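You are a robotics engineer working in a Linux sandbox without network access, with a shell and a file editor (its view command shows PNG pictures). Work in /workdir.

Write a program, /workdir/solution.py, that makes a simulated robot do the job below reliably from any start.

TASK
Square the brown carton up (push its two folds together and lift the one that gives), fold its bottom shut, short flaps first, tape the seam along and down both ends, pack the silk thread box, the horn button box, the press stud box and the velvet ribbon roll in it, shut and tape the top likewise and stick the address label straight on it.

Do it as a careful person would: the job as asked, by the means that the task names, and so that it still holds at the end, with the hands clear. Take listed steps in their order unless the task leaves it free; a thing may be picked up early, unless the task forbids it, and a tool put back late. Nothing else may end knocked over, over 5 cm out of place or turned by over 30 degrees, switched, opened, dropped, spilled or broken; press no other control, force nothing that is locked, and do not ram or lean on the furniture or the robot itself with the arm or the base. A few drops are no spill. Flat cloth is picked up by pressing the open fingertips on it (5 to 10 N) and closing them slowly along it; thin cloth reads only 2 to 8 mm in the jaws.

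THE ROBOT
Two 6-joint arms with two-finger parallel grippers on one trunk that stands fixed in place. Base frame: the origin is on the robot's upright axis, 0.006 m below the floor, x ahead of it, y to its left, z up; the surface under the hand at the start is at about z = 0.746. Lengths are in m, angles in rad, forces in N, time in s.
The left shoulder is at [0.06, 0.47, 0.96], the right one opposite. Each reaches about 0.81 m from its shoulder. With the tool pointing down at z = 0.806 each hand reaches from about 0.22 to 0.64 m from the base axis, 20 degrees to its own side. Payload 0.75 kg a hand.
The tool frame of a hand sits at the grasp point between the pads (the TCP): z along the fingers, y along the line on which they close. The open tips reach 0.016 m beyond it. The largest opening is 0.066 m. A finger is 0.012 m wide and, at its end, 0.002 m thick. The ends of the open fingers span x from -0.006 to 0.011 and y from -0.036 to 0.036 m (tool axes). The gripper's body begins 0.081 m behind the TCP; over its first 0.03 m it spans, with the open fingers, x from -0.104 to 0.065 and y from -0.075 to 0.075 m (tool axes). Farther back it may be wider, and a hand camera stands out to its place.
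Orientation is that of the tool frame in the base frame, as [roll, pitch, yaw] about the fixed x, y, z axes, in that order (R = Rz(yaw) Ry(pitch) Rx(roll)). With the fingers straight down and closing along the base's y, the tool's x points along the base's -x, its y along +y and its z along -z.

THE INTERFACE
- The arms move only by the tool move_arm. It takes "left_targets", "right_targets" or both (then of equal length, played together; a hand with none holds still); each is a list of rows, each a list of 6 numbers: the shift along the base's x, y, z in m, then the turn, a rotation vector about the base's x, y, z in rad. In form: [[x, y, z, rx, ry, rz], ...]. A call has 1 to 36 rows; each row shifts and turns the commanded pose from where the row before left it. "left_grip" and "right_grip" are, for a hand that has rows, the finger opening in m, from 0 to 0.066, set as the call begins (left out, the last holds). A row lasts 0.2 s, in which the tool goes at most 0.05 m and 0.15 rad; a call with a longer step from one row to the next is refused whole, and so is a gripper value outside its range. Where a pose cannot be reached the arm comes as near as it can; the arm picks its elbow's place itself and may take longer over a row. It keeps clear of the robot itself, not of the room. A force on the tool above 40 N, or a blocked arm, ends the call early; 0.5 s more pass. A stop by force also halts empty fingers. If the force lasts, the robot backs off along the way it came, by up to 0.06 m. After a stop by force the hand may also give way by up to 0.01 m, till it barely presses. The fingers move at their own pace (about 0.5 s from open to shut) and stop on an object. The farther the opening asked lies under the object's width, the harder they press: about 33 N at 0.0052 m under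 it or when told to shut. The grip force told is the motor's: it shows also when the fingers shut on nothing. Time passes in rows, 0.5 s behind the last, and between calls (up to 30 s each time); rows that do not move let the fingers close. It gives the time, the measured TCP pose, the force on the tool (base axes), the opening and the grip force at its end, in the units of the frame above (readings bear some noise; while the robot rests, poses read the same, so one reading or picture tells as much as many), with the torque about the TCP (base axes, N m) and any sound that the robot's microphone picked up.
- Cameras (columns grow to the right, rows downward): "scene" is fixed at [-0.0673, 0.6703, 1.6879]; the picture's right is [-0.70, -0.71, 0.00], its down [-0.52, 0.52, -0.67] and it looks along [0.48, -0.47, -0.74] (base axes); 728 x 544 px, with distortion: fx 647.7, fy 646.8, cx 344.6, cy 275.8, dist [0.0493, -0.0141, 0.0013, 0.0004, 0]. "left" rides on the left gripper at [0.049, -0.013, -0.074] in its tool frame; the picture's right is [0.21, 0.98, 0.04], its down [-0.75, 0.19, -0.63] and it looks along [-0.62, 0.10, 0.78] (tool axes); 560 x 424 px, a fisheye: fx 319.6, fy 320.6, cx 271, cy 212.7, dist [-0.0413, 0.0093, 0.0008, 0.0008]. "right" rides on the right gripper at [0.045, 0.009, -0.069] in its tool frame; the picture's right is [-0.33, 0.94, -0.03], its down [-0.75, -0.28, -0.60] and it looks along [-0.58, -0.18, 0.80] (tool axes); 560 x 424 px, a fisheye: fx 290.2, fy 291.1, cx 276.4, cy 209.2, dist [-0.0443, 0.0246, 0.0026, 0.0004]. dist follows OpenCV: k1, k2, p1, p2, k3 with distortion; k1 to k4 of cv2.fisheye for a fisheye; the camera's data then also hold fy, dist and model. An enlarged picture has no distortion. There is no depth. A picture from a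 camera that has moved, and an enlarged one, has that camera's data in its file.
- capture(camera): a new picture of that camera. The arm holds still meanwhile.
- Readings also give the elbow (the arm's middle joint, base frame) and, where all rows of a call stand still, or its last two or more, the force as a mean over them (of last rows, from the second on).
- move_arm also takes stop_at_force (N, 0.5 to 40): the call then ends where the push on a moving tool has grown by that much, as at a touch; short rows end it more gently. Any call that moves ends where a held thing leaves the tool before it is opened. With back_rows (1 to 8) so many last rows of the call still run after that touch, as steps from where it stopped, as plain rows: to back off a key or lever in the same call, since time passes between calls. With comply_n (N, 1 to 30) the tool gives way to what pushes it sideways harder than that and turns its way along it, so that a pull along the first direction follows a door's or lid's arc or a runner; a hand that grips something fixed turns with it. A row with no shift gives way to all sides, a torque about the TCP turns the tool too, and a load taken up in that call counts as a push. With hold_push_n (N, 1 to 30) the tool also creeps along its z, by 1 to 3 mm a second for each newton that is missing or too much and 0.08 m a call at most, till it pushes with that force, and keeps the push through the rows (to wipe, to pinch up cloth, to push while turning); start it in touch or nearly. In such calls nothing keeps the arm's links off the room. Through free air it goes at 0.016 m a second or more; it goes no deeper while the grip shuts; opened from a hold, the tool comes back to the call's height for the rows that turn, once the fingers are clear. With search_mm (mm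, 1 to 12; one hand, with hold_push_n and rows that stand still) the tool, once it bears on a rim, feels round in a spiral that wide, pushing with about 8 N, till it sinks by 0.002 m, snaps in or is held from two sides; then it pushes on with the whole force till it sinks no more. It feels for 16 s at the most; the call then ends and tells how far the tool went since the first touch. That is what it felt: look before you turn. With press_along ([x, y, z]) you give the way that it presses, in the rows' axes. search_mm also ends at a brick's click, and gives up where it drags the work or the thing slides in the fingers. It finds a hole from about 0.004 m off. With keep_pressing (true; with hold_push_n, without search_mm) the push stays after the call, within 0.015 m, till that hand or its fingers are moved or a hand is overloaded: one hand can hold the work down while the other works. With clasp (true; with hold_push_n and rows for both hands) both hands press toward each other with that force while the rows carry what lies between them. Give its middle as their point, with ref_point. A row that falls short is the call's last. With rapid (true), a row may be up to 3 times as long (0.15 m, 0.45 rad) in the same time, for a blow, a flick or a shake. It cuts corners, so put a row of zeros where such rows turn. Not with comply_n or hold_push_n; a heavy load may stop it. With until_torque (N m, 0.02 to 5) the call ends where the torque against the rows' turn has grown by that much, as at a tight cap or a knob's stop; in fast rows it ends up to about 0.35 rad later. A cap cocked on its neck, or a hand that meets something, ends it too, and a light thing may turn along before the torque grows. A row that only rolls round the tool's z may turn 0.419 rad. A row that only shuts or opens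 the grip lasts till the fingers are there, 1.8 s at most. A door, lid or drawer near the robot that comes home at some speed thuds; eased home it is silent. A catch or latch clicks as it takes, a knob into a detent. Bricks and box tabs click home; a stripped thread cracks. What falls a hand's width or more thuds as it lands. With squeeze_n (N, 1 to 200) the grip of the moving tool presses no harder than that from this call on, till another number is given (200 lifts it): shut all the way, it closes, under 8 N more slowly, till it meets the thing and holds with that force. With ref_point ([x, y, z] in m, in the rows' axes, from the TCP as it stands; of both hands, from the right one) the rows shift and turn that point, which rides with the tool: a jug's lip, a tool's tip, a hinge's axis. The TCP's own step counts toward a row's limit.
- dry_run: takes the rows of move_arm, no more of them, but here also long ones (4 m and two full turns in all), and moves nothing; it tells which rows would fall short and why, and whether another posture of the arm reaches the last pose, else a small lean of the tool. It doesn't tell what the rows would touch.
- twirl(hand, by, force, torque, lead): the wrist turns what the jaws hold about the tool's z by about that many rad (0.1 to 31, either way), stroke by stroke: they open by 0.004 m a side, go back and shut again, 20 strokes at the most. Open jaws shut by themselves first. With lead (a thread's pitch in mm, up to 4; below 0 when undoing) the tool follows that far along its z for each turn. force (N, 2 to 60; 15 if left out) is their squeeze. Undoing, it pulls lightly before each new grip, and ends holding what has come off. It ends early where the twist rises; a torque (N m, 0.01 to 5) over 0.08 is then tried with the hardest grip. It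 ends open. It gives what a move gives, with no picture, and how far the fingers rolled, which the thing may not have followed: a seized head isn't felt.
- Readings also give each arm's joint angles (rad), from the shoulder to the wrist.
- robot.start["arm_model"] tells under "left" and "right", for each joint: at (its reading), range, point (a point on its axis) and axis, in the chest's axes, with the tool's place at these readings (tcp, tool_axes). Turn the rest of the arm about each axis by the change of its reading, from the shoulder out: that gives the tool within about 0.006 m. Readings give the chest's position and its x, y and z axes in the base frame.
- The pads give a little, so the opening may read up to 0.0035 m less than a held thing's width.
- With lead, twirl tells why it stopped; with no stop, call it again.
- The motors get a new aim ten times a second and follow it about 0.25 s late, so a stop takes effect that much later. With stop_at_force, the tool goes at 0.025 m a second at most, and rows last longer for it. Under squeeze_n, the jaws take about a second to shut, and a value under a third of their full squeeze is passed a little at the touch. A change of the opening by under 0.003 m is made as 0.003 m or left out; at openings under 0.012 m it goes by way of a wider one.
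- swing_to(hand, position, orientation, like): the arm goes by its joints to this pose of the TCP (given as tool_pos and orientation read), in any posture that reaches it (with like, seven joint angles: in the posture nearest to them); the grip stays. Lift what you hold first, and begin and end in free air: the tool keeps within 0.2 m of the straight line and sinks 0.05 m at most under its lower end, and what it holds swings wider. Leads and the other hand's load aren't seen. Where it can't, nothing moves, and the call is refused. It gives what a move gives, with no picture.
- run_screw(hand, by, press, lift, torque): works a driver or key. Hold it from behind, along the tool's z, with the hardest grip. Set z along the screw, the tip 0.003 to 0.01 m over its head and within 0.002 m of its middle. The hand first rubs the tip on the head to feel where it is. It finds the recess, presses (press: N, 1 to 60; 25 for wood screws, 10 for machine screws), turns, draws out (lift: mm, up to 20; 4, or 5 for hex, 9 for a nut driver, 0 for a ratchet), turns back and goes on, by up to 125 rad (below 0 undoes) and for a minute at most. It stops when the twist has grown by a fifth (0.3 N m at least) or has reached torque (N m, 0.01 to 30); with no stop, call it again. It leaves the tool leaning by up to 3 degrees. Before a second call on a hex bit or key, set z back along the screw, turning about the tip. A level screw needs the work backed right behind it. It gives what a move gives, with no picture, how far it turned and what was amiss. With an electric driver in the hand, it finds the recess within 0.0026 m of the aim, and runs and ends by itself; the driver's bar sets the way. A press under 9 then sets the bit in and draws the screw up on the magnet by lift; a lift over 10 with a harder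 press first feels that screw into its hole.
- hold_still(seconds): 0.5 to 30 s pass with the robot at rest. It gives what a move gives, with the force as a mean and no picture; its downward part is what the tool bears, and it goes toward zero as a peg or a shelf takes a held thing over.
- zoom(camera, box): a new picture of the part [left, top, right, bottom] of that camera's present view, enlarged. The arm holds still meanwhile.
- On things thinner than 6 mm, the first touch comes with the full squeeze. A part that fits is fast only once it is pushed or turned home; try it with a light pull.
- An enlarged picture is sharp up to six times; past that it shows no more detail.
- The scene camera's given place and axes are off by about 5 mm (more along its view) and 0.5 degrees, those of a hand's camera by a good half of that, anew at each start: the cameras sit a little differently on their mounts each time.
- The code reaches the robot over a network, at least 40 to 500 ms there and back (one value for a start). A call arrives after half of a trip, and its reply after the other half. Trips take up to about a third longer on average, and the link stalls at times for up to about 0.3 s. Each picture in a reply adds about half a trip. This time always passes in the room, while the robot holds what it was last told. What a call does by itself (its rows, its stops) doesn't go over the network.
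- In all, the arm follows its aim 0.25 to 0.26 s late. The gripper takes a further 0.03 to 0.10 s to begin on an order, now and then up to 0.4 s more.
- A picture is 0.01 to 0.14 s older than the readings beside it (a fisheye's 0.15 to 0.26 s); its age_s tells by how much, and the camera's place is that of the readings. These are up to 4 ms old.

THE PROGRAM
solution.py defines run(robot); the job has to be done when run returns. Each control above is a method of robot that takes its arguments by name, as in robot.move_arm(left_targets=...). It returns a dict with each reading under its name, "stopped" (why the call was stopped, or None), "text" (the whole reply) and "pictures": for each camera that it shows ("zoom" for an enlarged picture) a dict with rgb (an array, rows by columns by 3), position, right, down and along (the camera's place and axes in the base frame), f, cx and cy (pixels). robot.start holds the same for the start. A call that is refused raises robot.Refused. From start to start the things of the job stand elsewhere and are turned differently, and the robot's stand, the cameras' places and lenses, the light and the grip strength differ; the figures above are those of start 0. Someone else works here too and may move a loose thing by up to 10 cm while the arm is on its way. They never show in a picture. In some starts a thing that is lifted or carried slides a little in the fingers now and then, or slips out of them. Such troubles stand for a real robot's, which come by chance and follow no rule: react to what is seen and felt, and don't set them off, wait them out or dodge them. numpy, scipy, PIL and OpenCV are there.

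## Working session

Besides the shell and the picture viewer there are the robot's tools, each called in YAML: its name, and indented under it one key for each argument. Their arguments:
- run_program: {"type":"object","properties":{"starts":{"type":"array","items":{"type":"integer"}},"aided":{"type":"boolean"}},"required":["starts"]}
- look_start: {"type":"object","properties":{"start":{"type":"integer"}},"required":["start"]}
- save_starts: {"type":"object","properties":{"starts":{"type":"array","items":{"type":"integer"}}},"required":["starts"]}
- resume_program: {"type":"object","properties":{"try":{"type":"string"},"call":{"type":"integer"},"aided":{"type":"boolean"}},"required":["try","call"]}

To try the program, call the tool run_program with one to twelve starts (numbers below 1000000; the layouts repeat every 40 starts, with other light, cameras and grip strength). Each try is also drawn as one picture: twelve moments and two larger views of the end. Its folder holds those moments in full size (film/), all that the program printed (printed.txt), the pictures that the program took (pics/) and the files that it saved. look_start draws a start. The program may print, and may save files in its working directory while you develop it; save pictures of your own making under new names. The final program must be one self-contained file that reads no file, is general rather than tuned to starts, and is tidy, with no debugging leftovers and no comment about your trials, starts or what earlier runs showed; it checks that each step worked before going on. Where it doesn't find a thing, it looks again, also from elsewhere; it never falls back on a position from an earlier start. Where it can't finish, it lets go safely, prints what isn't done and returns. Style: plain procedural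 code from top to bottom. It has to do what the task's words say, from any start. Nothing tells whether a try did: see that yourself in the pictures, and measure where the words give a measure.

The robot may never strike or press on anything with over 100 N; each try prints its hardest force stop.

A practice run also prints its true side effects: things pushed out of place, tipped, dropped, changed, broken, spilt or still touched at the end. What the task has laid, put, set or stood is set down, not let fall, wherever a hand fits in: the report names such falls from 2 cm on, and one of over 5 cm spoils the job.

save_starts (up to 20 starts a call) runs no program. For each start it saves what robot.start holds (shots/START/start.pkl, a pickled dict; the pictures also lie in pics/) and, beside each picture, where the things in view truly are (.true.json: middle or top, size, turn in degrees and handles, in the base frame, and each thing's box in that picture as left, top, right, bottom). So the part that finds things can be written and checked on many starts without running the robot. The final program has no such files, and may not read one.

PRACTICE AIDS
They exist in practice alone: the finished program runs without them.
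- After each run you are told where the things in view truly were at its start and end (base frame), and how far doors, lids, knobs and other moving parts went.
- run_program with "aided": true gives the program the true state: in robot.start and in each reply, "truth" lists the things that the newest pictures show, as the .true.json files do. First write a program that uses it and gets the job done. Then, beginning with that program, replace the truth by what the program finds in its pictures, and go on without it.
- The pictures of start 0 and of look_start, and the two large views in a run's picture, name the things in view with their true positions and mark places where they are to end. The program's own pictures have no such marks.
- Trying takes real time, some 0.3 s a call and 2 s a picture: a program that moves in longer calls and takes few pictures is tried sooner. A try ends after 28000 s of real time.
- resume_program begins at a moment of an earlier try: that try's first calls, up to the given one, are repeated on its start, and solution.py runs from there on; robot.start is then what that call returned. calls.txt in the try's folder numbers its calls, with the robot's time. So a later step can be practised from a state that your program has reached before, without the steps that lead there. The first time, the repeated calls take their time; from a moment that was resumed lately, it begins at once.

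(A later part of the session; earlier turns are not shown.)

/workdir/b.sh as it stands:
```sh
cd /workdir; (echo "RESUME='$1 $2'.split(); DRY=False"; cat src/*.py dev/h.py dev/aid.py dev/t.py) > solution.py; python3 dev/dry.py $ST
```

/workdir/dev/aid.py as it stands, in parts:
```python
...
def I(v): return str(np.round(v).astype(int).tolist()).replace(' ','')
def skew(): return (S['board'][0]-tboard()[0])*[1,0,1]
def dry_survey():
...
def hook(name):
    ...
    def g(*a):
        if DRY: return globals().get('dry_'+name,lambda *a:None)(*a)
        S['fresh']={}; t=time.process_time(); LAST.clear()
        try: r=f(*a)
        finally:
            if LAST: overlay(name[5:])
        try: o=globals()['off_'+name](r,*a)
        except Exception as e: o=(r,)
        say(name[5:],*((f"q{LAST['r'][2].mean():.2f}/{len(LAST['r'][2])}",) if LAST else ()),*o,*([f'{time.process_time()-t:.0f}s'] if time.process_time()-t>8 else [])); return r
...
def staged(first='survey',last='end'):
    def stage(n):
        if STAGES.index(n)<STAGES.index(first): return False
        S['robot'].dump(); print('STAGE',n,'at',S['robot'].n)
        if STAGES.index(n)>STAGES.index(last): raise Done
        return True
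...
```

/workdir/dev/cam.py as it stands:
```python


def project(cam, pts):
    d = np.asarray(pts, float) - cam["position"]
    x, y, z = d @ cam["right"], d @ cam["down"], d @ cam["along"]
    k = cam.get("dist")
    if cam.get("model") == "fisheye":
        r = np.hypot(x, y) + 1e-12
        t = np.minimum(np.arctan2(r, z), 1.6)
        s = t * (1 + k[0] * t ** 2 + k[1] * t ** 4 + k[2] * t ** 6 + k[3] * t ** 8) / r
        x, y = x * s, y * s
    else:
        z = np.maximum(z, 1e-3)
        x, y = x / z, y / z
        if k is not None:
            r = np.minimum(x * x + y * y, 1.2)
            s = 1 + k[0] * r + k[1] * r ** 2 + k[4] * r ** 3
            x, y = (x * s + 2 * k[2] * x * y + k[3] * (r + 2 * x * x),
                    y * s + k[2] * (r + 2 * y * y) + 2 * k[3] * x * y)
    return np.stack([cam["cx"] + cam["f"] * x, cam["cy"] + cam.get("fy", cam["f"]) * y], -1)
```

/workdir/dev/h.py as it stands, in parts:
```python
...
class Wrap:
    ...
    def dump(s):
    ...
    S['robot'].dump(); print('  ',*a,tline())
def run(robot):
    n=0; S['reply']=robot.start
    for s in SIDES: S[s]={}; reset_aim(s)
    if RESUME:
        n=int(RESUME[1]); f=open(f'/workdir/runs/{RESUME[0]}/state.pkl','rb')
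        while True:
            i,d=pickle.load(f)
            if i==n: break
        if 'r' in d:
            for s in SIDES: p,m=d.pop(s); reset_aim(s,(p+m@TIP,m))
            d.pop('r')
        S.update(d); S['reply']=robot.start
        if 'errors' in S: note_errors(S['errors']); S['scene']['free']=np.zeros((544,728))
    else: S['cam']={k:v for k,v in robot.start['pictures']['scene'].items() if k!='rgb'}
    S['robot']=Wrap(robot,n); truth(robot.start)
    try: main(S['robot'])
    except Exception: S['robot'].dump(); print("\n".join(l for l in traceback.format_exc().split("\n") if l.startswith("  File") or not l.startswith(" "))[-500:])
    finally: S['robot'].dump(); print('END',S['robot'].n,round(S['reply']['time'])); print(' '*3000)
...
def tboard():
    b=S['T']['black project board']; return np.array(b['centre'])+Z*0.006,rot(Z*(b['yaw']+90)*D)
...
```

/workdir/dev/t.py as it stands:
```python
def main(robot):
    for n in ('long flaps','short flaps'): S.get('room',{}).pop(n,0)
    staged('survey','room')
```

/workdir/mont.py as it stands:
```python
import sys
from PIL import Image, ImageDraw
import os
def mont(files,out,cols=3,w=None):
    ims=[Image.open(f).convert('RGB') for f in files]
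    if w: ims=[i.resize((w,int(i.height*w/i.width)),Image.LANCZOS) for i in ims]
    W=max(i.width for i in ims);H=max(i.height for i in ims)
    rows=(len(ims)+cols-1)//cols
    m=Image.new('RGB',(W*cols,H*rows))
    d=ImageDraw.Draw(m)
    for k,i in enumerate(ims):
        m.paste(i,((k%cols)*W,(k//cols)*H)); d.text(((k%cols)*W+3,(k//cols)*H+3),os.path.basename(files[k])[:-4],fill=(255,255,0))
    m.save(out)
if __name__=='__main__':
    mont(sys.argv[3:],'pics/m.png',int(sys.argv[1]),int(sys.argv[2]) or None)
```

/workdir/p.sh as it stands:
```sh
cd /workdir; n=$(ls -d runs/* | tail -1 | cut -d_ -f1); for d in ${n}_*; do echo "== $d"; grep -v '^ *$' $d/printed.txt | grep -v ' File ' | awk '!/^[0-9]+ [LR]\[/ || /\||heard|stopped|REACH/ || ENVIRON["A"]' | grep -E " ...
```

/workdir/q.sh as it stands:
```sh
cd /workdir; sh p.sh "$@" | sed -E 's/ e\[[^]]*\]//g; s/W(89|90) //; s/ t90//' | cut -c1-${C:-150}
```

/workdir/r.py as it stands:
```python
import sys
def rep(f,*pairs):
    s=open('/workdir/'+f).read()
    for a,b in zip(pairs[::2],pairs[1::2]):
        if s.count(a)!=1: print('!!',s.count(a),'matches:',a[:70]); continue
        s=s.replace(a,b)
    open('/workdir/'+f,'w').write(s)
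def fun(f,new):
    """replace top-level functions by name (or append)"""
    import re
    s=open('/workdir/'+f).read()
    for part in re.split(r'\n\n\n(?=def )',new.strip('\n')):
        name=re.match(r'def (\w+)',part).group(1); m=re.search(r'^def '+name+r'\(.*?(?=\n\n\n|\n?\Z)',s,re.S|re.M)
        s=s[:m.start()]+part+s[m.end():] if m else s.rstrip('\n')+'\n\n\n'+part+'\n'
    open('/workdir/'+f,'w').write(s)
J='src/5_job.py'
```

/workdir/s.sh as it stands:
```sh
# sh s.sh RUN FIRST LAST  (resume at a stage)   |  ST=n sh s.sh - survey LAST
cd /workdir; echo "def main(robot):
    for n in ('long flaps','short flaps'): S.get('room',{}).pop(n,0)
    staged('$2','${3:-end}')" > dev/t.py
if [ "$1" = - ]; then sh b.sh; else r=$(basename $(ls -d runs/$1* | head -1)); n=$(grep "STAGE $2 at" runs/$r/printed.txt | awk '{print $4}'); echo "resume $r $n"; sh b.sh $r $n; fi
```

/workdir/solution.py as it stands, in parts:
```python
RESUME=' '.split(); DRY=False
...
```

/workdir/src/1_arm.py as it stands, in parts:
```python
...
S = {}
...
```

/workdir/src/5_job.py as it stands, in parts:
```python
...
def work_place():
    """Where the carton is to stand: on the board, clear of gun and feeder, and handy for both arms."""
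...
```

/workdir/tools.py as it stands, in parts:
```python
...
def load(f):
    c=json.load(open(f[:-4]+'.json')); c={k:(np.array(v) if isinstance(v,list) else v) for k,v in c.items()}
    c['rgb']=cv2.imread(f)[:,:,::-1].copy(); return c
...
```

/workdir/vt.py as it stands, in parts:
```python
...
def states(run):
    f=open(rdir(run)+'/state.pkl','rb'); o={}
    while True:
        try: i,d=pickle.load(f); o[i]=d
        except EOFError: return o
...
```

```bash
cd /workdir; sh q.sh; ls runs/087*
```

```text
== runs/087_start7
 [180, 153, 75],
 [176, 148, 72]],
 [[16, 17, 12],
 [34, 31, 27],
 [21, 15, 12],
 ...,
 [180, 154, 76],
 [180, 153, 78],
 [180, 152, 74]]], shape=(543, 728, 3), dtype=uint8), 'name': 'scene', 'mount': (array([0.096 , -1.0704, 1.5223]), array([[0.9171, -0.2086, 0.3398],
 [-0.3988, -0.4797, 0.7816],
 [0. , -0.8522, -0.5231]])), 'robot': [(array([-0.05, 0. , 0.71]), array([[1., 0., 0.],
 [0., 1., 0.],
 [0., 0., 1.]]), array([0.25, 0.65, 0.11])), (array([-0.075, 0. , 1.2 ]), array([[1., 0., 0.],
 [0., 1., 0.],
 [0., 0., 1.]]), array([0.075, 0.04 , 0.4 ])), (array([0.0924, 0.4351, 1.0724]), array([[0.6651, 0.7325, 0.1452],
 [-0.7156, 0.6808, -0.1563],
 [-0.2133, 0. , 0.977 ]]), array([0.0675, 0.055 , 0.22 ])), (array([0.0627, -0.4673, 1.082 ]), array([[0.6878, -0.7181, -0.1068],
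 [0.7096, 0.696 , -0.1101],
 [0.1534, 0. , 0.9882]]), array([0.0675, 0.055 , 0.22 ])), (array([0.3441, 0.1643, 1.168 ]), array([[-0.6822, 0.7311, 0.0004],
 [0.7311, 0.6822, -0.0004],
 [-0.0006, -0. , -1. ]]), array([0.028 , 0.076 , 0.0125])), (array([0.3485, 0.1596, 1.224 ]), array([[-0.6822, 0.7311, 0.0004],
 [0.7311, 0.6822, -0.0004],
 [-0.0006, -0. , -1. ]]), array([0.0295, 0.025 , 0.0435])), (array([0.3946, 0.1102, 1.1975]), array([[-0.6822, 0.7311, 0.0004],
 [0.7311, 0.6822, -0.0004],
 [-0.0006, -0. , -1. ]]), array([0.038, 0.025, 0.022])), (array([0.312 , 0.1987, 1.1595]), array([[-0.6822, 0.7311, 0.0004],
 [0.7311, 0.6822, -0.0004],
 [-0.0006, -0. , -1. ]]), array([0.019, 0.028, 0.015])), (array([0.3454, 0.1629, 1.295 ]), array([[-0.6822, 0.7311, 0.0004],
 [0.7311, 0.6822, -0.0004],
 [-0.0006, -0. , -1. ]]), array([0.045 , 0.045 , 0.0325])), (array([0.3417, 0.1668, 1.133 ]), array([[-0.6822, 0.7311, 0.0004],
 [0.7311, 0.6822, -0.0004],
 [-0.0006, -0. , -1. ]]), array([0.0295, 0.06 , 0.0225])), (array([0.3441, 0.1643, 1.099 ]), array([[-0.6822, 0.7311, 0.0004],
 [0.7311, 0.6822, -0.0004],
 [-0.0006, -0. , -1. ]]), array([0.018 , 0.052 , 0.0115])), (array([0.3441, 0.1643, 1.077 ]), array([[-0.6822, 0.7311, 0.0004],
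 [0.7311, 0.6822, -0.0004],
 [-0.0006, -0. , -1. ]]), array([0.009 , 0.041 , 0.0105])), (array([0.2342, 0.2826, 1.2592]), array([[0.0949, 0.7325, 0.6741],
 [-0.1021, 0.6808, -0.7254],
 [-0.9902, 0. , 0.1393]]), array([0.035, 0.04 , 0.165])), (array([0.2707, -0.2502, 1.2139]), array([[-1. , 0.0046, -0.0038],
 [0.0046, 1. , -0.0011],
 [0.0038, -0.0011, -1. ]]), array([0.028 , 0.076 , 0.0125])), (array([0.2774, -0.2502, 1.2698]), array([[-1. , 0.0046, -0.0038],
 [0.0046, 1. , -0.0011],
 [0.0038, -0.0011, -1. ]]), array([0.0295, 0.025 , 0.0435])), (array([0.3448, -0.2505, 1.2431]), array([[-1. , 0.0046, -0.0038],
 [0.0046, 1. , -0.0011],
 [0.0038, -0.0011, -1. ]]), array([0.038, 0.025, 0.022])), (array([0.2237, -0.25 , 1.2055]), array([[-1. , 0.0046, -0.0038],
 [0.0046, 1. , -0.0011],
 [0.0038, -0.0011, -1. ]]), array([0.019, 0.028, 0.015])), (array([0.2732, -0.2501, 1.3409]), array([[-1. , 0.0046, -0.0038],
 [0.0046, 1. , -0.0011],
 [0.0038, -0.0011, -1. ]]), array([0.045 , 0.045 , 0.0325])), (array([0.2671, -0.2502, 1.1789]), array([[-1. , 0.0046, -0.0038],
 [0.0046, 1. , -0.0011],
 [0.0038, -0.0011, -1. ]]), array([0.0295, 0.06 , 0.0225])), (array([0.2705, -0.2503, 1.1449]), array([[-1. , 0.0046, -0.0038],
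 [0.0046, 1. , -0.0011],
 [0.0038, -0.0011, -1. ]]), array([0.018 , 0.052 , 0.0115])), (array([0.2704, -0.2503, 1.1229]), array([[-1. , 0.0046, -0.0038],
 [0.0046, 1. , -0.0011],
 [0.0038, -0.0011, -1. ]]), array([0.009 , 0.041 , 0.0105])), (array([0.1608, -0.366 , 1.2937]), array([[0.1449, -0.7181, 0.6807],
 [0.1495, 0.696 , 0.7023],
 [-0.9781, 0. , 0.2083]]), array([0.035, 0.04 , 0.165]))], 'free': array([[0., 0., 0., ..., 0., 0., 0.],
 [0., 0., 0., ..., 0., 0., 0.],
 [0., 0., 0., ..., 0., 0., 0.],
 ...,
 [0., 0., 0., ..., 0., 0., 0.],
 [0., 0., 0., ..., 0., 0., 0.],
 [0., 0., 0., ..., 0., 0., 0.]], shape=(543, 728), dtype=float32), 'shade': array([[[4.0346, 3.9727, 3.8892],
 [4.043 , 3.9754, 3.8846],
 [4.0517, 3.9717, 3.8681],
 ...,
 [4.8294, 4.7417, 4.5034],
 [4.8411, 4.7416, 4.5058],
 [4.8492, 4.7441, 4.5087]],
 [[4.0121, 3.9563, 3.8646],
 [4.027 , 3.9653, 3.8715],
 [4.045 , 3.9699, 3.8706],
 ...,
 [4.827 , 4.7379, 4.4963],
 [4.8386, 4.7396, 4.5004],
 [4.8465, 4.7427, 4.5038]],
 [[3.9417, 3.8895, 3.7771],
 [3.9681, 3.9097, 3.806 ],
 [4.0028, 3.9323, 3.8383],
 ...,
 [4.8224, 4.7328, 4.4835],
 [4.832 , 4.7366, 4.4884],
 [4.839 , 4.7405, 4.4919]],
 ...,
 [[3.7885, 3.745 , 3.668 ],
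 [3.8498, 3.8017, 3.7272],
 [3.9584, 3.8999, 3.8307],
 ...,
 [5.2529, 5.1032, 4.4648],
 [5.2579, 5.1076, 4.4668],
 [5.2609, 5.1092, 4.4681]],
 [[3.7725, 3.7299, 3.6318],
 [3.823 , 3.7678, 3.6803],
 [3.8972, 3.8212, 3.7502],
 ...,
 [5.2604, 5.1111, 4.4863],
 [5.2629, 5.1124, 4.4839],
 [5.2639, 5.1118, 4.4819]],
 [[3.7579, 3.7143, 3.6085],
 [3.8024, 3.7417, 3.649 ],
 [3.861 , 3.7732, 3.7012],
 ...,
 [5.2642, 5.1152, 4.497 ],
 [5.2663, 5.1158, 4.495 ],
 [5.2665, 5.1145, 4.4922]]], shape=(543, 728, 3), dtype=float32), 'slopes': [array([[[0., 0., 0.],
 [0., 0., -0.],
 [0., 0., -0.],
 ...,
 [0., -0., 0.],
 [0., 0., 0.],
 [0., 0., 0.]],
 [[0., 0., 0.],
 [0., 0., 0.],
 [0., 0., 0.],
 ...,
 [0., 0., 0.],
 [0., 0., 0.],
 [0., 0., 0.]],
 [[0., 0., 0.],
 [0., 0., 0.],
 [0., 0., 0.],
 ...,
 [0., 0., 0.],
 [0., 0., 0.],
 [0., 0., 0.]],
 ...,
 [[0., 0., 0.],
 [0., 0., 0.],
 [0., 0., 0.],
 ...,
 [0., 0., 0.],
 [0., 0., 0.],
 [0., 0., 0.]],
 [[0., 0., 0.],
 [0., 0., 0.],
 [0., 0., 0.],
 ...,
 [0., 0., -0.],
 [0., 0., -0.],
 [0., 0., 0.]],
 [[0., 0., 0.],
 [0., 0., 0.],
 [0., 0., 0.],
 ...,
 [0., 0., -0.],
 [0., -0., -0.],
 [0., 0., 0.]]], shape=(543, 728, 3), dtype=float32), array([[[0., 0., 0.],
 [0., 0., 0.],
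 [0., 0., 0.],
 ...,
 [0., 0., 0.],
 [0., 0., 0.],
 [0., 0., 0.]],
 [[-0., -0., -0.],
 [-0., -0., -0.],
 [-0., -0., -0.],
 ...,
 [-0., -0., -0.],
 [-0., -0., -0.],
 [-0., -0., -0.]],
 [[-0., -0., -0.],
 [-0., -0., -0.],
 [-0., -0., -0.],
 ...,
 [-0., -0., -0.],
 [-0., -0., -0.],
 [-0., -0., -0.]],
 ...,
 [[-0., -0., -0.],
 [-0., -0., -0.],
 [-0., -0., -0.],
 ...,
 [0., 0., 0.],
 [0., 0., 0.],
 [0., 0., 0.]],
 [[-0., -0., -0.],
 [-0., -0., -0.],
 [-0., -0., -0.],
 ...,
 [0., 0., 0.],
 [0., 0., 0.],
 [0., 0., 0.]],
 [[0., 0., 0.],
 [0., 0., 0.],
 [0., 0., 0.],
 ...,
 [0., 0., 0.],
 [0., 0., 0.],
 [0., 0., 0.]]], shape=(543, 728, 3), dtype=float32)], 'axes': array([[0.9171, -0.2086, 0.3398],
 [-0.3988, -0.4797, 0.7816],
 [0. , -0.8522, -0.5231]])}]) 19s 
 gun q0.77/213 [-1,-1,1] 1 
 label q0.62/54 [-1,-3,1] 
 good q0.73/121 silk [2,-3,0] 0 [0,0,0] t 0 
 good q0.80/70 horn [0,-4,0] -1 [0,0,0] t 0 
 good q0.78/80 press [0,-3,1] -1 [1,0,0] t 0 
 good q0.77/53 velve [0,-1,1] 0 [1,1,0] t 0 
 flat q0.73/275 [-1,-3,0] 
 y q0.73/275 board [-2,-2,-1] zero [-1,1,0,-7,-5,-1] [5,-6,2,-27,13,-37] 25s 
STAGE room at 116
STAGE square at 116
END 116 275
calls.txt
film
film.png
pics
printed.txt
solution.py
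state.pkl
v008_board.jpg
v077_gun.jpg
v081_label.jpg
v100_good.jpg
v104_good.jpg
v108_good.jpg
v112_good.jpg
v116_flat.jpg
v116_y.jpg
```

```bash
cd /workdir && python3 - <<'EOF'
from r import *
rep('dev/aid.py',"except Exception as e: o=(r,)","except Exception as e: o=(str(r)[:30] if name!='find_board' else '',)","def skew(): return (S['board'][0]-tboard()[0])*[1,0,1]","def skew(): return S['board'][0]-tboard()[0]")
EOF
sed -i 's/tail -${2:-200}/tail -${2:-70}/' p.sh; sh s.sh 087 square end
```

```text
resume 087_start7 116
129 R[ 406 -244 891] e[0 0 0] 0d F[ 0 -1 4] g3.0   
130 L[401 55 862] e[0 0 0] 0d F[ 0 -2 -5] g3.0 R[ 403 -274 941] e[0 0 0] 0d F[ 0 -1 4] g3.0   
STAGE stand at 130
Traceback (most recent call last):
  File "/workdir/solution.py", line 791, in rest
KeyError: 'place'

END 130 321
```

resume_program:
  try: "087_start7"
  call: 116
  aided: true

```text
start 7: the program ran to its end; ended at 338 s after 18 calls; force stops 0; side effects: none; picture: runs/088_start7/film.png
truly, at the start (base frame, m): brown carton middle [0.463, -0.104, 0.755], turned -96.0 degrees; silk thread box middle [0.341, 0.15, 0.769], turned -164.0 degrees; brown carton inside top [0.418, -0.099, 0.831], turned -96.0 degrees; horn button box middle [0.383, 0.252, 0.768], turned 92.0 degrees; press stud box middle [0.545, 0.231, 0.766], turned -151.0 degrees; velvet ribbon roll middle [0.431, 0.134, 0.768], turned 23.0 degrees; address label middle [0.559, 0.113, 0.828], turned -96.0 degrees; brown carton left bottom flap middle [0.381, -0.066, 0.761], turned to 0.0 degrees (shut 90.0, open 0.0); brown carton front bottom flap middle [0.374, -0.095, 0.755], turned to 0.0 degrees (shut 90.0, open 0.0); brown carton left wall middle [0.465, -0.074, 0.761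], turned to 2.0 degrees (shut 90.0, open 0.0); brown carton back bottom flap middle [0.36, -0.244, 0.764], turned to 0.0 degrees (shut 90.0, open 0.0); black project board middle [0.45, -0.178, 0.747], turned -96.0 degrees; brown carton right bottom flap middle [0.361, -0.275, 0.757], turned to -0.0 degrees (shut 90.0, open 0.0); brown carton back wall middle [0.448, -0.253, 0.764], turned to 178.0 degrees (shut 90.0, open 0.0); brown carton right wall middle [0.445, -0.283, 0.757], turned to 2.0 degrees (shut 90.0, open 0.0); brown carton left top flap middle [0.55, -0.082, 0.761], turned to 0.0 degrees (shut 90.0, open 0.0)
truly, at the end (base frame, m): brown carton middle [0.459, -0.09, 0.755], turned -85.0 degrees; silk thread box middle [0.341, 0.15, 0.769], turned -164.0 degrees; brown carton inside top [0.415, -0.094, 0.832], turned -85.0 degrees; horn button box middle [0.383, 0.252, 0.768], turned 92.0 degrees; press stud box middle [0.545, 0.231, 0.766], turned -151.0 degrees; velvet ribbon roll middle [0.431, 0.134, 0.768], turned 23.0 degrees; address label middle [0.559, 0.113, 0.828], turned -95.0 degrees; brown carton left wall middle [0.45, 0.019, 0.832], turned to 91.9 degrees (shut 90.0, open 0.0); brown carton left bottom flap middle [0.365, 0.011, 0.832], turned to 0.9 degrees (shut 90.0, open 0.0); brown carton left top flap middle [0.535, 0.026, 0.832], turned to 0.0 degrees (shut 90.0, open 0.0); brown carton right bottom flap middle [0.383, -0.202, 0.832], turned to -0.1 degrees (shut 90.0, open 0.0); brown carton back wall middle [0.459, -0.085, 0.908], turned to 88.1 degrees (shut 90.0, open 0.0); brown carton back bottom flap middle [0.37, -0.093, 0.908], turned to 0.2 degrees (shut 90.0, open 0.0); brown carton right wall middle [0.468,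 -0.194, 0.832], turned to 91.9 degrees (shut 90.0, open 0.0); label feeder middle [0.585, 0.111, 0.79], turned -95.0 degrees; brown carton front bottom flap middle [0.371, -0.098, 0.755], turned to -0.0 degrees (shut 90.0, open 0.0)
truly, parts that move: brown carton left bottom flap turns from 90 (shut) to 0 (open) degrees: 0 at the start, 0 to 0.9 on the way, 0.9 at the end; brown carton front bottom flap turns from 90 (shut) to 0 (open) degrees: 0 at the start, 0 to 0 on the way, -0 at the end; brown carton left wall turns from 90 (shut) to 0 (open) degrees: 2 at the start, 2 to 135 on the way, 91.9 at the end; brown carton back bottom flap turns from 90 (shut) to 0 (open) degrees: 0 at the start, 0 to 0.2 on the way, 0.2 at the end; brown carton right bottom flap turns from 90 (shut) to 0 (open) degrees: -0 at the start, -0.1 to -0 on the way, -0.1 at the end; brown carton back wall turns from 90 (shut) to 0 (open) degrees: 178 at the start, 45 to 178 on the way, 88.1 at the end; brown carton right wall turns from 90 (shut) to 0 (open) degrees: 2 at the start, 2 to 135 on the way, 91.9 at the end; brown carton left top flap turns from 90 (shut) to 0 (open) degrees: 0 at the start, 0 to 0 on the way, 0 at the end
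```

```bash
cd /workdir; sh q.sh . 110
```

```text
== runs/088_start7
STAGE square at 116
 flat q0.73/275 [-1,0,0] 
126 L[400 19 755] F[4 -5 -5] R[393 -374 756] F[5 0 -6] | W2 c[463,-104,755] y-95 t0 
127 L[404 2 755] F[-7 25 11] R[396 -362 757] F[4 -18 -2] | W2 c[456,-105,755] y-91 t0 
128 L[394 10 795] F[0 2 -7] R[401 -298 871] F[0 -4 -5] | W61 c[451,-95,775] y-89 t10 
129 L[398 8 950] F[-1 4 -3] R[417 -139 888] F[-6 -10 -3] | W135 c[455,-23,853] y-83 t70 
131 L[396 9 801] F[2 0 2] R[409 -206 905] F[-3 -4 -2] | W102 c[460,-90,781] y-85 t14 
132 L[399 36 802] F[6 -5 -5] | W92 c[459,-90,755] y-85 t0 
STAGE stand at 134
Traceback (most recent call last):
KeyError: 'place'
END 134 338
```

```bash
cd /workdir && python3 - <<'EOF'
from r import *
rep('dev/h.py','''        while True:
            i,d=pickle.load(f)
            if i==n: break
''','''        d=load_state()
''','def run(robot):','''def load_state():
    f=open(f'/workdir/runs/{RESUME[0]}/state.pkl','rb'); o=None
    try:
        while True:
            i,d=pickle.load(f)
            if i==int(RESUME[1]) and (o is None or d.get('staged')==i and o.get('stagename')!=d.get('stagename')): o=d
    except EOFError: return o
def run(robot):''',"S['scene']['free']=np.zeros((544,728))","S['scene']['free']=np.zeros((544,728)); S['place']=S.get('place') or work_place()")
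rep('dev/aid.py',"        S['robot'].dump(); print('STAGE'","        S.update(staged=S['robot'].n,stagename=n); S['robot'].dump(); print('STAGE'")
EOF
sh s.sh 088 stand end
```

```text
resume 088_start7 134
END 485 1346
```

resume_program:
  try: "088_start7"
  call: 134
  aided: true

```text
start 7: the program ran to its end; ended at 764 s after 153 calls; force stops 0; side effects: the hand isn't clear of swap carton; picture: runs/089_start7/film.png
truly, at the start (base frame, m): brown carton middle [0.463, -0.104, 0.755], turned -96.0 degrees; silk thread box middle [0.341, 0.15, 0.769], turned -164.0 degrees; brown carton inside top [0.418, -0.099, 0.831], turned -96.0 degrees; horn button box middle [0.383, 0.252, 0.768], turned 92.0 degrees; press stud box middle [0.545, 0.231, 0.766], turned -151.0 degrees; velvet ribbon roll middle [0.431, 0.134, 0.768], turned 23.0 degrees; address label middle [0.559, 0.113, 0.828], turned -96.0 degrees; brown carton left bottom flap middle [0.381, -0.066, 0.761], turned to 0.0 degrees (shut 90.0, open 0.0); brown carton front bottom flap middle [0.374, -0.095, 0.755], turned to 0.0 degrees (shut 90.0, open 0.0); brown carton left wall middle [0.465, -0.074, 0.761], turned to 2.0 degrees (shut 90.0, open 0.0); brown carton back bottom flap middle [0.36, -0.244, 0.764], turned to 0.0 degrees (shut 90.0, open 0.0); black project board middle [0.45, -0.178, 0.747], turned -96.0 degrees; brown carton right bottom flap middle [0.361, -0.275, 0.757], turned to -0.0 degrees (shut 90.0, open 0.0); brown carton back wall middle [0.448, -0.253, 0.764], turned to 178.0 degrees (shut 90.0, open 0.0); brown carton right wall middle [0.445, -0.283, 0.757], turned to 2.0 degrees (shut 90.0, open 0.0); brown carton left top flap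 middle [0.55, -0.082, 0.761], turned to 0.0 degrees (shut 90.0, open 0.0)
truly, at the end (base frame, m): brown carton middle [0.403, -0.201, 0.879], turned -57.0 degrees; silk thread box middle [0.341, 0.15, 0.769], turned -164.0 degrees; horn button box middle [0.383, 0.252, 0.768], turned 92.0 degrees; press stud box middle [0.545, 0.231, 0.766], turned -151.0 degrees; velvet ribbon roll middle [0.431, 0.134, 0.768], turned 23.0 degrees; address label middle [0.559, 0.113, 0.828], turned -95.0 degrees; brown carton front top flap middle [0.403, -0.201, 0.791], turned to 0.6 degrees (shut 90.0, open 0.0); brown carton right top flap middle [0.525, -0.249, 0.795], turned to 1.5 degrees (shut 90.0, open 0.0); brown carton left wall middle [0.41, -0.07, 0.879], turned to 89.9 degrees (shut 90.0, open 0.0); brown carton left top flap middle [0.41, -0.07, 0.795], turned to 0.0 degrees (shut 90.0, open 0.0); black project board middle [0.45, -0.178, 0.747], turned -95.0 degrees; brown carton right wall middle [0.525, -0.25, 0.879], turned to 89.9 degrees (shut 90.0, open 0.0); brown carton left bottom flap middle [0.43, -0.102, 0.928], turned to 87.1 degrees (shut 90.0, open 0.0); brown carton front bottom flap middle [0.428, -0.185, 0.954], turned to 52.1 degrees (shut 90.0, open 0.0); brown carton right bottom flap middle [0.504, -0.218, 0.928], turned to 87.1 degrees (shut 90.0, open 0.0); brown carton back wall middle [0.532, -0.118, 0.879], turned to 90.1 degrees (shut 90.0, open 0.0)
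truly, parts that move: brown carton left bottom flap turns from 90 (shut) to 0 (open) degrees: 0 at the start, 0 to 140.9 on the way, 87.1 at the end; brown carton front bottom flap turns from 90 (shut) to 0 (open) degrees: 0 at the start, -1.5 to 90.3 on the way, 52.1 at the end; brown carton left wall turns from 90 (shut) to 0 (open) degrees: 2 at the start, 2 to 135 on the way, 89.9 at the end; brown carton back bottom flap turns from 90 (shut) to 0 (open) degrees: 0 at the start, -1.7 to 90.3 on the way, 52.1 at the end; brown carton right bottom flap turns from 90 (shut) to 0 (open) degrees: -0 at the start, -0.1 to 101.6 on the way, 87.1 at the end; brown carton back wall turns from 90 (shut) to 0 (open) degrees: 178 at the start, 45 to 178 on the way, 90.1 at the end; brown carton right wall turns from 90 (shut) to 0 (open) degrees: 2 at the start, 2 to 135 on the way, 89.9 at the end; brown carton left top flap turns from 90 (shut) to 0 (open) degrees: 0 at the start, 0 to 0 on the way, 0 at the end
```

```bash
cd /workdir; sh q.sh . 110
```

```text
== runs/089_start7
STAGE stand at 134
 lying q0.57/1005 [-1,-1,-1] 2 
144 R[484 -165 1014] F[-12 -8 -7] g2.4 | W88 c[355,-241,901] y-57 t88 
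145 R[484 -166 986] F[9 6 8] g2.4 | W88 c[354,-242,879] y-56 
146 R[473 -145 986] F[-6 -11 7] g2.4 | W91 c[347,-227,880] y-57 
147 R[467 -138 977] F[1 1 4] g30.6 | W91 c[346,-226,879] y-57 
STAGE brace at 148
 carton q0.56/971 [1,1] 1 at [6,-4] 0 sh 1 fl 0 1 4(0) 0 
157 R[369 -87 974] F[-2 -2 1] g2.4 | W91 c[347,-227,879] y-57 
158 R[390 -118 957] F[1 1 4] g2.7 | W91 c[350,-230,879] y-56 LB=50 
160 R[381 -105 970] F[2 0 -4] g2.4 | W91 c[349,-228,880] y-56 LB=28 
161 R[382 -105 971] F[2 1 -2] g20.4 | c[349,-227,879] y-56 LB=28 
STAGE fold1 at 162
 carton q0.55/1011 [0,-1] 1 at [8,-6] 1 sh 0 fl -0 29 4(0) 1 
173 L[381 -135 928] F[2 -2 7] R[446 -236 928] F[1 -2 12] | W88 c[342,-214,879] y-58 LB=91 RB=91 
175 L[356 -98 1028] F[6 -8 -2] R[484 -298 1030] F[-8 2 0] | W87 c[342,-214,879] y-58 LB=53 RB=53 
 carton q0.57/951 [-1,0] 2 at [4,2] -2 sh -2 fl -2 54 -0 54 
 TIGHT push the left flap: 8 (1s)
184 L[433 -70 979] F[-3 6 2] g2.4 | W87 c[343,-213,881] y-58 LB=53 RB=53 
185 R[393 -91 1032] F[-6 -6 -2] | W87 c[343,-213,880] y-58 LB=53 RB=53 
186 R[396 -93 901] F[2 -2 7] | W88 c[343,-214,879] y-58 LB=140 RB=53 
188 R[393 -92 1033] F[1 0 -4] | W87 c[342,-214,879] y-58 LB=94 RB=53 
190 R[421 -235 920] F[1 0 6] | W87 c[342,-214,879] y-58 LB=85 RB=100 
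191 L[399 -89 961] F[0 5 7] g3.9 | W87 c[343,-214,879] y-57 BB=51 LB=85 RB=101 
193 L[408 -84 970] F[1 -3 -1] g2.4 | W87 c[343,-214,879] y-57 BB=34 LB=85 RB=102 
194 R[432 -257 1032] F[-6 -2 -4] | W88 c[343,-215,879] y-57 BB=34 LB=85 RB=88 
196 R[293 -192 1031] F[6 3 2] | W88 c[343,-215,879] y-57 BB=33 LB=85 RB=88 
197 R[358 -151 936] F[1 0 16] | c[350,-215,879] y-57 BB=34 FT=5 
198 L[411 -78 970] F[6 -12 0] g2.4 | c[350,-215,879] y-58 BB=33 FT=4 
199 L[412 -77 972] F[5 -6 -2] g20.4 | W91 c[350,-215,879] y-58 BB=28 FT=4 
203 L[376 -106 937] F[2 -1 9] g66.0 | W91 c[350,-215,879] y-58 BB=88 FT=4 
204 L[374 -109 938] F[0 0 11] g66.0 | W91 c[350,-215,879] y-58 FT=4 
STAGE tape1 at 205
 carton q0.47/821 [1,1] 2 at [11,7] -1 sh 1 fl 90 99(90) 88 83(90) | W91 c[350,-215,879] y-57 FT=4 
 gun q0.69/175 [-2,0,2] -1 
222 R[527 -329 1071] F[0 -1 -2] g21.6 | c[350,-215,879] y-57 FT=4 
 roller q0.23/33 [0,22,0] [-71,1,-9] slip [0,0,0] 
228 R[506 -297 1066] F[9 0 -2] g21.6 | c[351,-215,879] y-57 FT=4 
232 R[500 -287 1065] F[10 -2 -4] g21.9 | c[351,-215,880] y-57 FT=4 
233 R[498 -285 1066] F[11 -3 -3] g21.9 | c[350,-214,880] y-57 FT=4 
235 R[494 -278 1065] F[11 -3 -2] g22.2 | c[350,-213,881] y-57 FT=4 
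236 R[491 -273 1090] F[4 -3 -10] g22.5 | c[348,-210,884] y-57 FT=4 
237 R[496 -280 1126] F[9 2 -2] g21.6 | c[351,-214,879] y-57 FT=4 
238 R[458 -221 1116] F[7 2 5] g21.6 | c[353,-213,879] y-57 FT=4 
239 L[370 -107 954] F[0 -1 -3] g66.0 | c[353,-213,879] y-57 BB=86 FB=70 FT=4 RB=89 
240 L[368 -77 988] F[6 -8 -2] g66.0 | c[353,-212,879] y-57 BB=86 FB=53 FT=4 RB=89 
243 L[438 -104 961] F[-10 8 1] | c[353,-212,879] y-57 BB=85 FB=53 FT=4 LB=89 RB=89 
244 L[441 -105 937] F[1 1 9] | c[352,-213,879] y-57 BB=88 FB=53 FT=4 
247 R[334 -23 1107] F[-1 -5 0] g24.0 | c[353,-212,879] y-57 FB=53 FT=4 
248 R[282 54 1036] F[-1 1 -1] g21.6 | c[353,-212,879] y-57 BB=87 FB=53 FT=4 
253 R[295 32 1043] F[-2 15 -5] g22.5 | c[354,-213,879] y-57 BB=87 FB=53 FT=4 
254 R[298 29 1043] F[-2 15 -4] g22.8 | W91 c[354,-214,879] y-57 BB=87 FB=53 FT=4 
255 R[299 26 1042] F[-3 15 -4] g22.8 | W92 c[357,-217,879] y-57 BB=87 FB=53 FT=4 RB=89 
257 R[299 22 1045] F[-3 18 -4] g23.1 | W92 c[358,-218,879] y-57 BB=87 FB=53 FT=4 RB=89 
258 R[300 19 1047] F[-5 18 -3] g23.4 | W92 c[358,-219,879] y-56 BB=86 FB=53 FT=4 RB=89 
259 R[301 17 1049] F[-5 17 -2] g23.4 | W92 c[359,-220,879] y-56 BB=86 FB=53 FT=4 RB=89 
260 R[306 14 1022] F[-6 9 3] g24.9 | W92 c[362,-223,879] y-55 BB=87 FB=53 FT=4 RB=89 
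261 R[331 -27 1052] F[-2 13 -1] g24.9 | W92 c[378,-233,879] y-49 FB=53 FT=4 
262 R[346 -50 1068] F[-4 13 2] g24.9 | W92 c[378,-233,879] y-49 FB=52 FT=4 
263 R[358 -68 1077] F[-1 13 5] g24.9 | W92 c[378,-233,879] y-49 FB=48 FT=4 
264 R[506 -296 1172] F[-7 -1 -8] g21.9 | W92 c[379,-233,879] y-49 BB=88 FB=48 FT=4 
265 L[443 -103 952] F[1 -1 -5] | c[376,-235,879] y-47 BB=53 FB=48 FT=4 LB=88 RB=87 
268 R[392 -559 878] F[1 1 -1] g21.6 | c[380,-233,879] y-46 BB=53 FB=48 FT=4 LB=88 RB=87 
270 R[393 -559 770] F[-1 0 0] g21.9 | c[380,-233,879] y-46 BB=53 FB=48 FT=4 LB=87 RB=87 
STAGE turn at 272
275 L[251 109 1209] F[1 -1 -2] g65.7 | c[380,-233,879] y-46 BB=53 FB=48 LB=87 RB=87 
 carton q0.56/893 [1,1] 1 at [31,0] 10 sh 0 fl 54 87 44(48) 87 
283 L[353 -179 935] F[2 -9 14] | c[384,-213,879] y-52 BB=52 FB=53 LB=87 RB=87 
284 L[352 -178 858] F[-1 -2 12] | c[397,-201,879] y-56 BB=52 FB=52 LB=87 RB=87 
285 R[468 -328 777] F[0 0 2] g35.7 | c[404,-207,879] y-55 BB=52 FB=52 LB=87 RB=87 
286 R[442 -304 779] F[16 -11 -4] g35.4 | c[402,-201,879] y-57 BB=52 FB=52 LB=87 RB=87 
287 R[436 -289 780] F[6 0 -3] | c[403,-201,879] y-57 BB=52 FB=52 LB=87 RB=87 
Traceback (most recent call last):
<run_path>.Trouble: a flap was missed
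END 287 764
```

```bash
cd /workdir && ls runs/089_start7/*.jpg | xargs -n1 basename | tr '\n' ' '; A=1 sh p.sh '^(21[0-9]|22[0-8]) '; python3 mont.py 1 1440 runs/089_start7/v*gun.jpg runs/089_start7/v21*carton.jpg; cp pics/m.png pics/a.png;  python3 mont.py 2 560 $(ls runs/089_start7/pics/*.png | tail -5 | head -2)
```

```text
v140_lying.jpg v154_carton.jpg v168_carton.jpg v181_carton.jpg v210_carton.jpg v215_gun.jpg v225_roller.jpg v279_carton.jpg == runs/089_start7
211 R[392 -518 881] e[0 1 2] F[0 0 4] g49.8 
216 R[391 -520 822] e[-1 0 2] F[-1 -1 2] g49.8 
217 R[391 -520 820] e[0 0 0] F[-1 -1 2] g49.8 
218 R[390 -520 772] e[-1 0 2] F[1 1 2] g49.8 
219 R[391 -518 772] e[0 1 2] F[-2 -2 3] g21.6 
220 R[388 -519 877] e[-3 1 -3] F[1 0 -9] g21.6 
222 R[527 -329 1071] e[-1 2 -5] F[0 -1 -2] g21.6 | W90 c[350,-215,879] y-57 t90 FT=4 
226 R[513 -306 1059] e[-1 2 -8] F[10 2 -2] g21.6 
227 R[513 -307 1066] e[-1 0 -1] F[9 3 -2] g21.6 
228 R[506 -297 1066] e[1 -3 -1] F[9 0 -2] g21.6 | W90 c[351,-215,879] y-57 t90 FT=4 
```

View /workdir/pics/a.png

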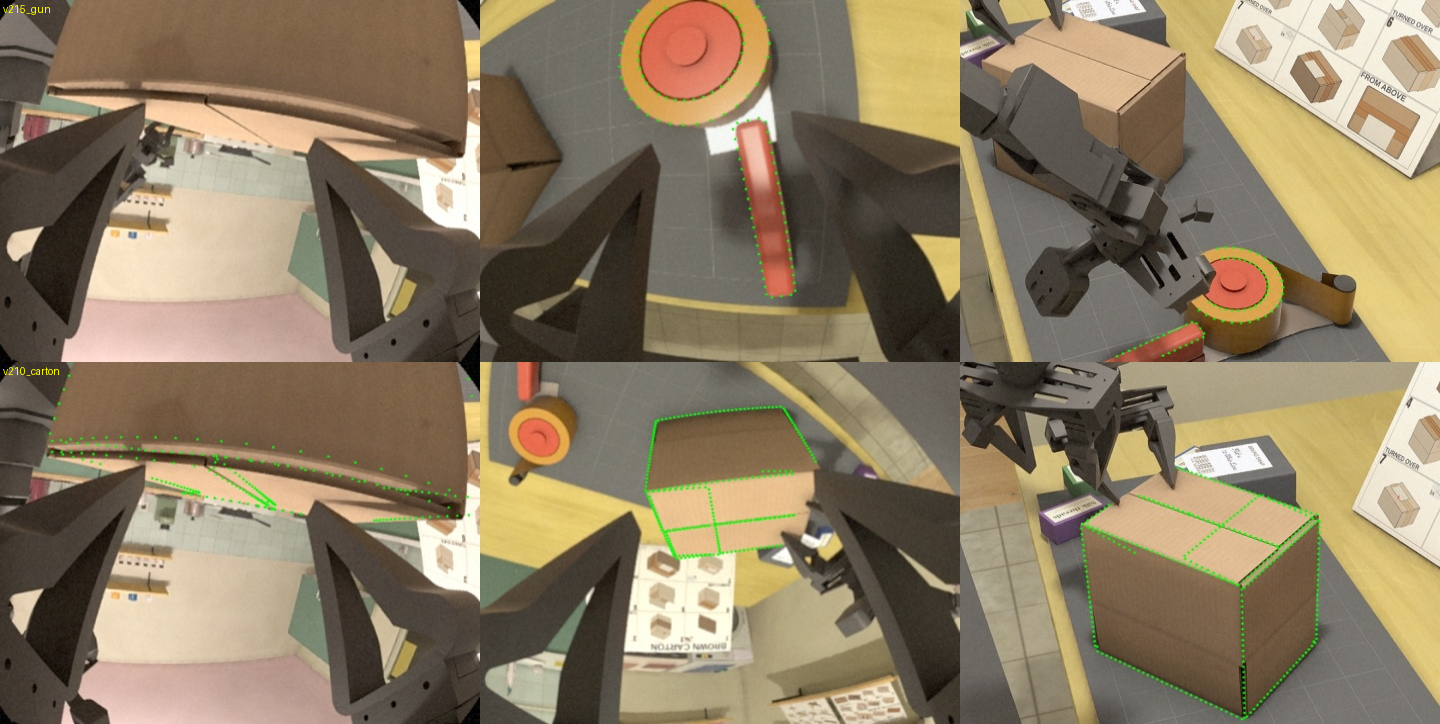

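View /workdir/pics/m.png

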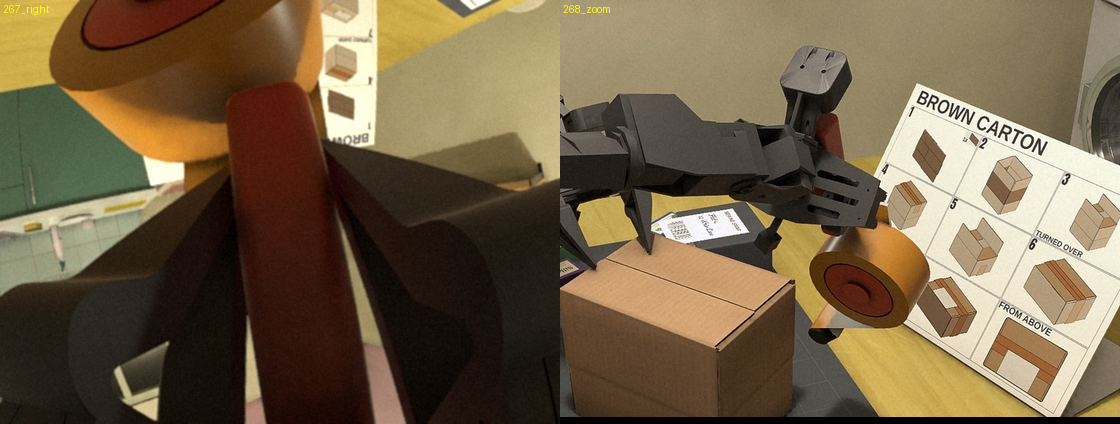

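```bash
cd /workdir && cat > /tmp/a.py <<'EOF'
exec(open('/workdir/vt.py').read())
for r in ('089','084','074'):
    st=states(r); print(r,[(n,d['reply']['right_grasp_force'],np.round(d['reply']['right_wrist_torque'],2).tolist(),d['T']['red tape gun']['tilt']) for n,d in st.items() if abs(d['reply']['right_grip_width']-.0216)<.0004][:3])
EOF
python3 /tmp/a.py; sed -n 217,224p runs/089_start7/calls.txt | cut -c1-120; ls runs/089_start7/pics | tail -30 | grep png | tr '\n' ' '; cat dev/t_map.py m.sh mm.sh
```

```text
089 [(219, 25.8, [-0.03, -0.39, -0.05], 0), (220, 26.4, [-0.21, 0.16, -0.13], 24), (221, 25.4, [-0.03, 0.18, 0.02], 114)]
084 [(322, 33.3, [-0.12, 0.25, -0.02], 0), (323, 32.8, [0.08, 0.08, 0.06], 1), (324, 33.0, [-0.16, 0.08, -0.07], 3)]
074 [(77, 33.2, [-0.17, -0.02, -0.03], 0), (78, 32.8, [0.06, 0.11, 0.1], 1), (79, 32.3, [-0.16, 0.06, -0.07], 3)]
217 591.4 s move_arm
218 593.8 s move_arm
219 595.5 s move_arm
220 599.2 s move_arm
221 607.5 s move_arm
222 611.0 s move_arm
223 612.4 s hold_still
224 612.8 s capture
204_zoom.png 217_left.png 218_right.png 219_zoom.png 249_left.png 250_right.png 251_zoom.png 255_left.png 256_right.png 257_zoom.png 267_right.png 268_zoom.png 323_left.png 324_right.png 325_zoom.png import sys
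def main(robot):
    global choose
    full=choose; staged('survey','survey'); o,B=S['board']; least=[1,'']
    def choose(what,options,score,enough=0.015,least_=0.002,**kw):
        least_=kw.get('least',least_); b=(full if os.environ.get('W') else _choose)(what,options,score,min(enough,0.008),least_); s=score(b)
        if s<least[0] and 'move the' not in what and 'pack' not in what: least[:]=s,what
        return b
    def jump(side,way,opening=None):
        q=postures(side,way)[1]
        if not q: print('WHY',explain(side,way,0,None,dict(skip=S['room']))[1]); raise Trouble('way')
        S['reply']=robot.swing_to(hand=side,position=way[0][0]-way[0][1]@TIP,orientation=Rotation.from_matrix(way[0][1]).as_euler('xyz'),like=np.insert(q[0]*MIRROR[side],2,0)); reset_aim(side,way[0])
        if opening is not None: grip(side,opening)
    globals()['travel']=jump
    for x,y in eval(os.environ['XY']):
      for yaw in eval(os.environ['YAW']):
        out=''; yaw=round(yaw+heading_of([x-.06,y+.47]))
        for nm,f,h,fl in (('brace',brace,.126,[0]*4),('f1',fold_shut,.126,[0,30,0,0]),('t1',tape,.126,[90]*4),('turn',turn_over,.126,[90]*4),('open',open_up,LID,[0,0,0,10]),('f2',fold_shut,LID,[-33,-28,-33,-28]),('t2',tape,LID,[90]*4),('lab',stick_label,LID,[90]*4)):
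            if os.environ.get('ONLY') and nm not in os.environ['ONLY'].split(): continue
            S['room']={'board':S['room']['board'],'gun':[],'label':[]}; S['held']={s:[] for s in SIDES}; rest(*SIDES)
            S['place']=np.array([x,y,o[2]+.126]),spin(Z,yaw); note_carton(np.array([x,y,o[2]+h]),spin(Z,yaw),fl); least[:]=1,''
            try:
                f()
                if least[0]<0.006: out+=f' {nm}:{least[0]*1000:.0f}'
            except Exception as e: out+=f" {nm.upper()}({str(e).replace('there is no room to ','').replace('the ','')[:14]})"
        print(x,y,yaw,out,file=sys.stderr)
cd /workdir; (echo "RESUME=[]; DRY=False"; cat src/*.py dev/cam.py dev/h.py dev/aid.py dev/t_map.py) > solution.py
ONLY="$1" XY="$2" YAW="$3" V=1 python3 dev/dry.py 9 2>/tmp/a | grep WHY | sed -E 's/ +/ /g' | cut -c1-220 | uniq; cat /tmp/a
cd /workdir; (echo "RESUME=[]; DRY=False"; cat src/*.py dev/cam.py dev/h.py dev/aid.py dev/t_map.py) > solution.py
export ONLY="$1" YAW='(-16,-6,4)'; (XY='product((.36,.39),(-.12,-.2,-.28))' python3 dev/dry.py 9 2>/tmp/a >/dev/null & XY='product((.42,.45),(-.12,-.2,-.28))' python3 dev/dry.py 9 2>/tmp/b >/dev/null; wait); cat /tmp/a /tmp/b
```

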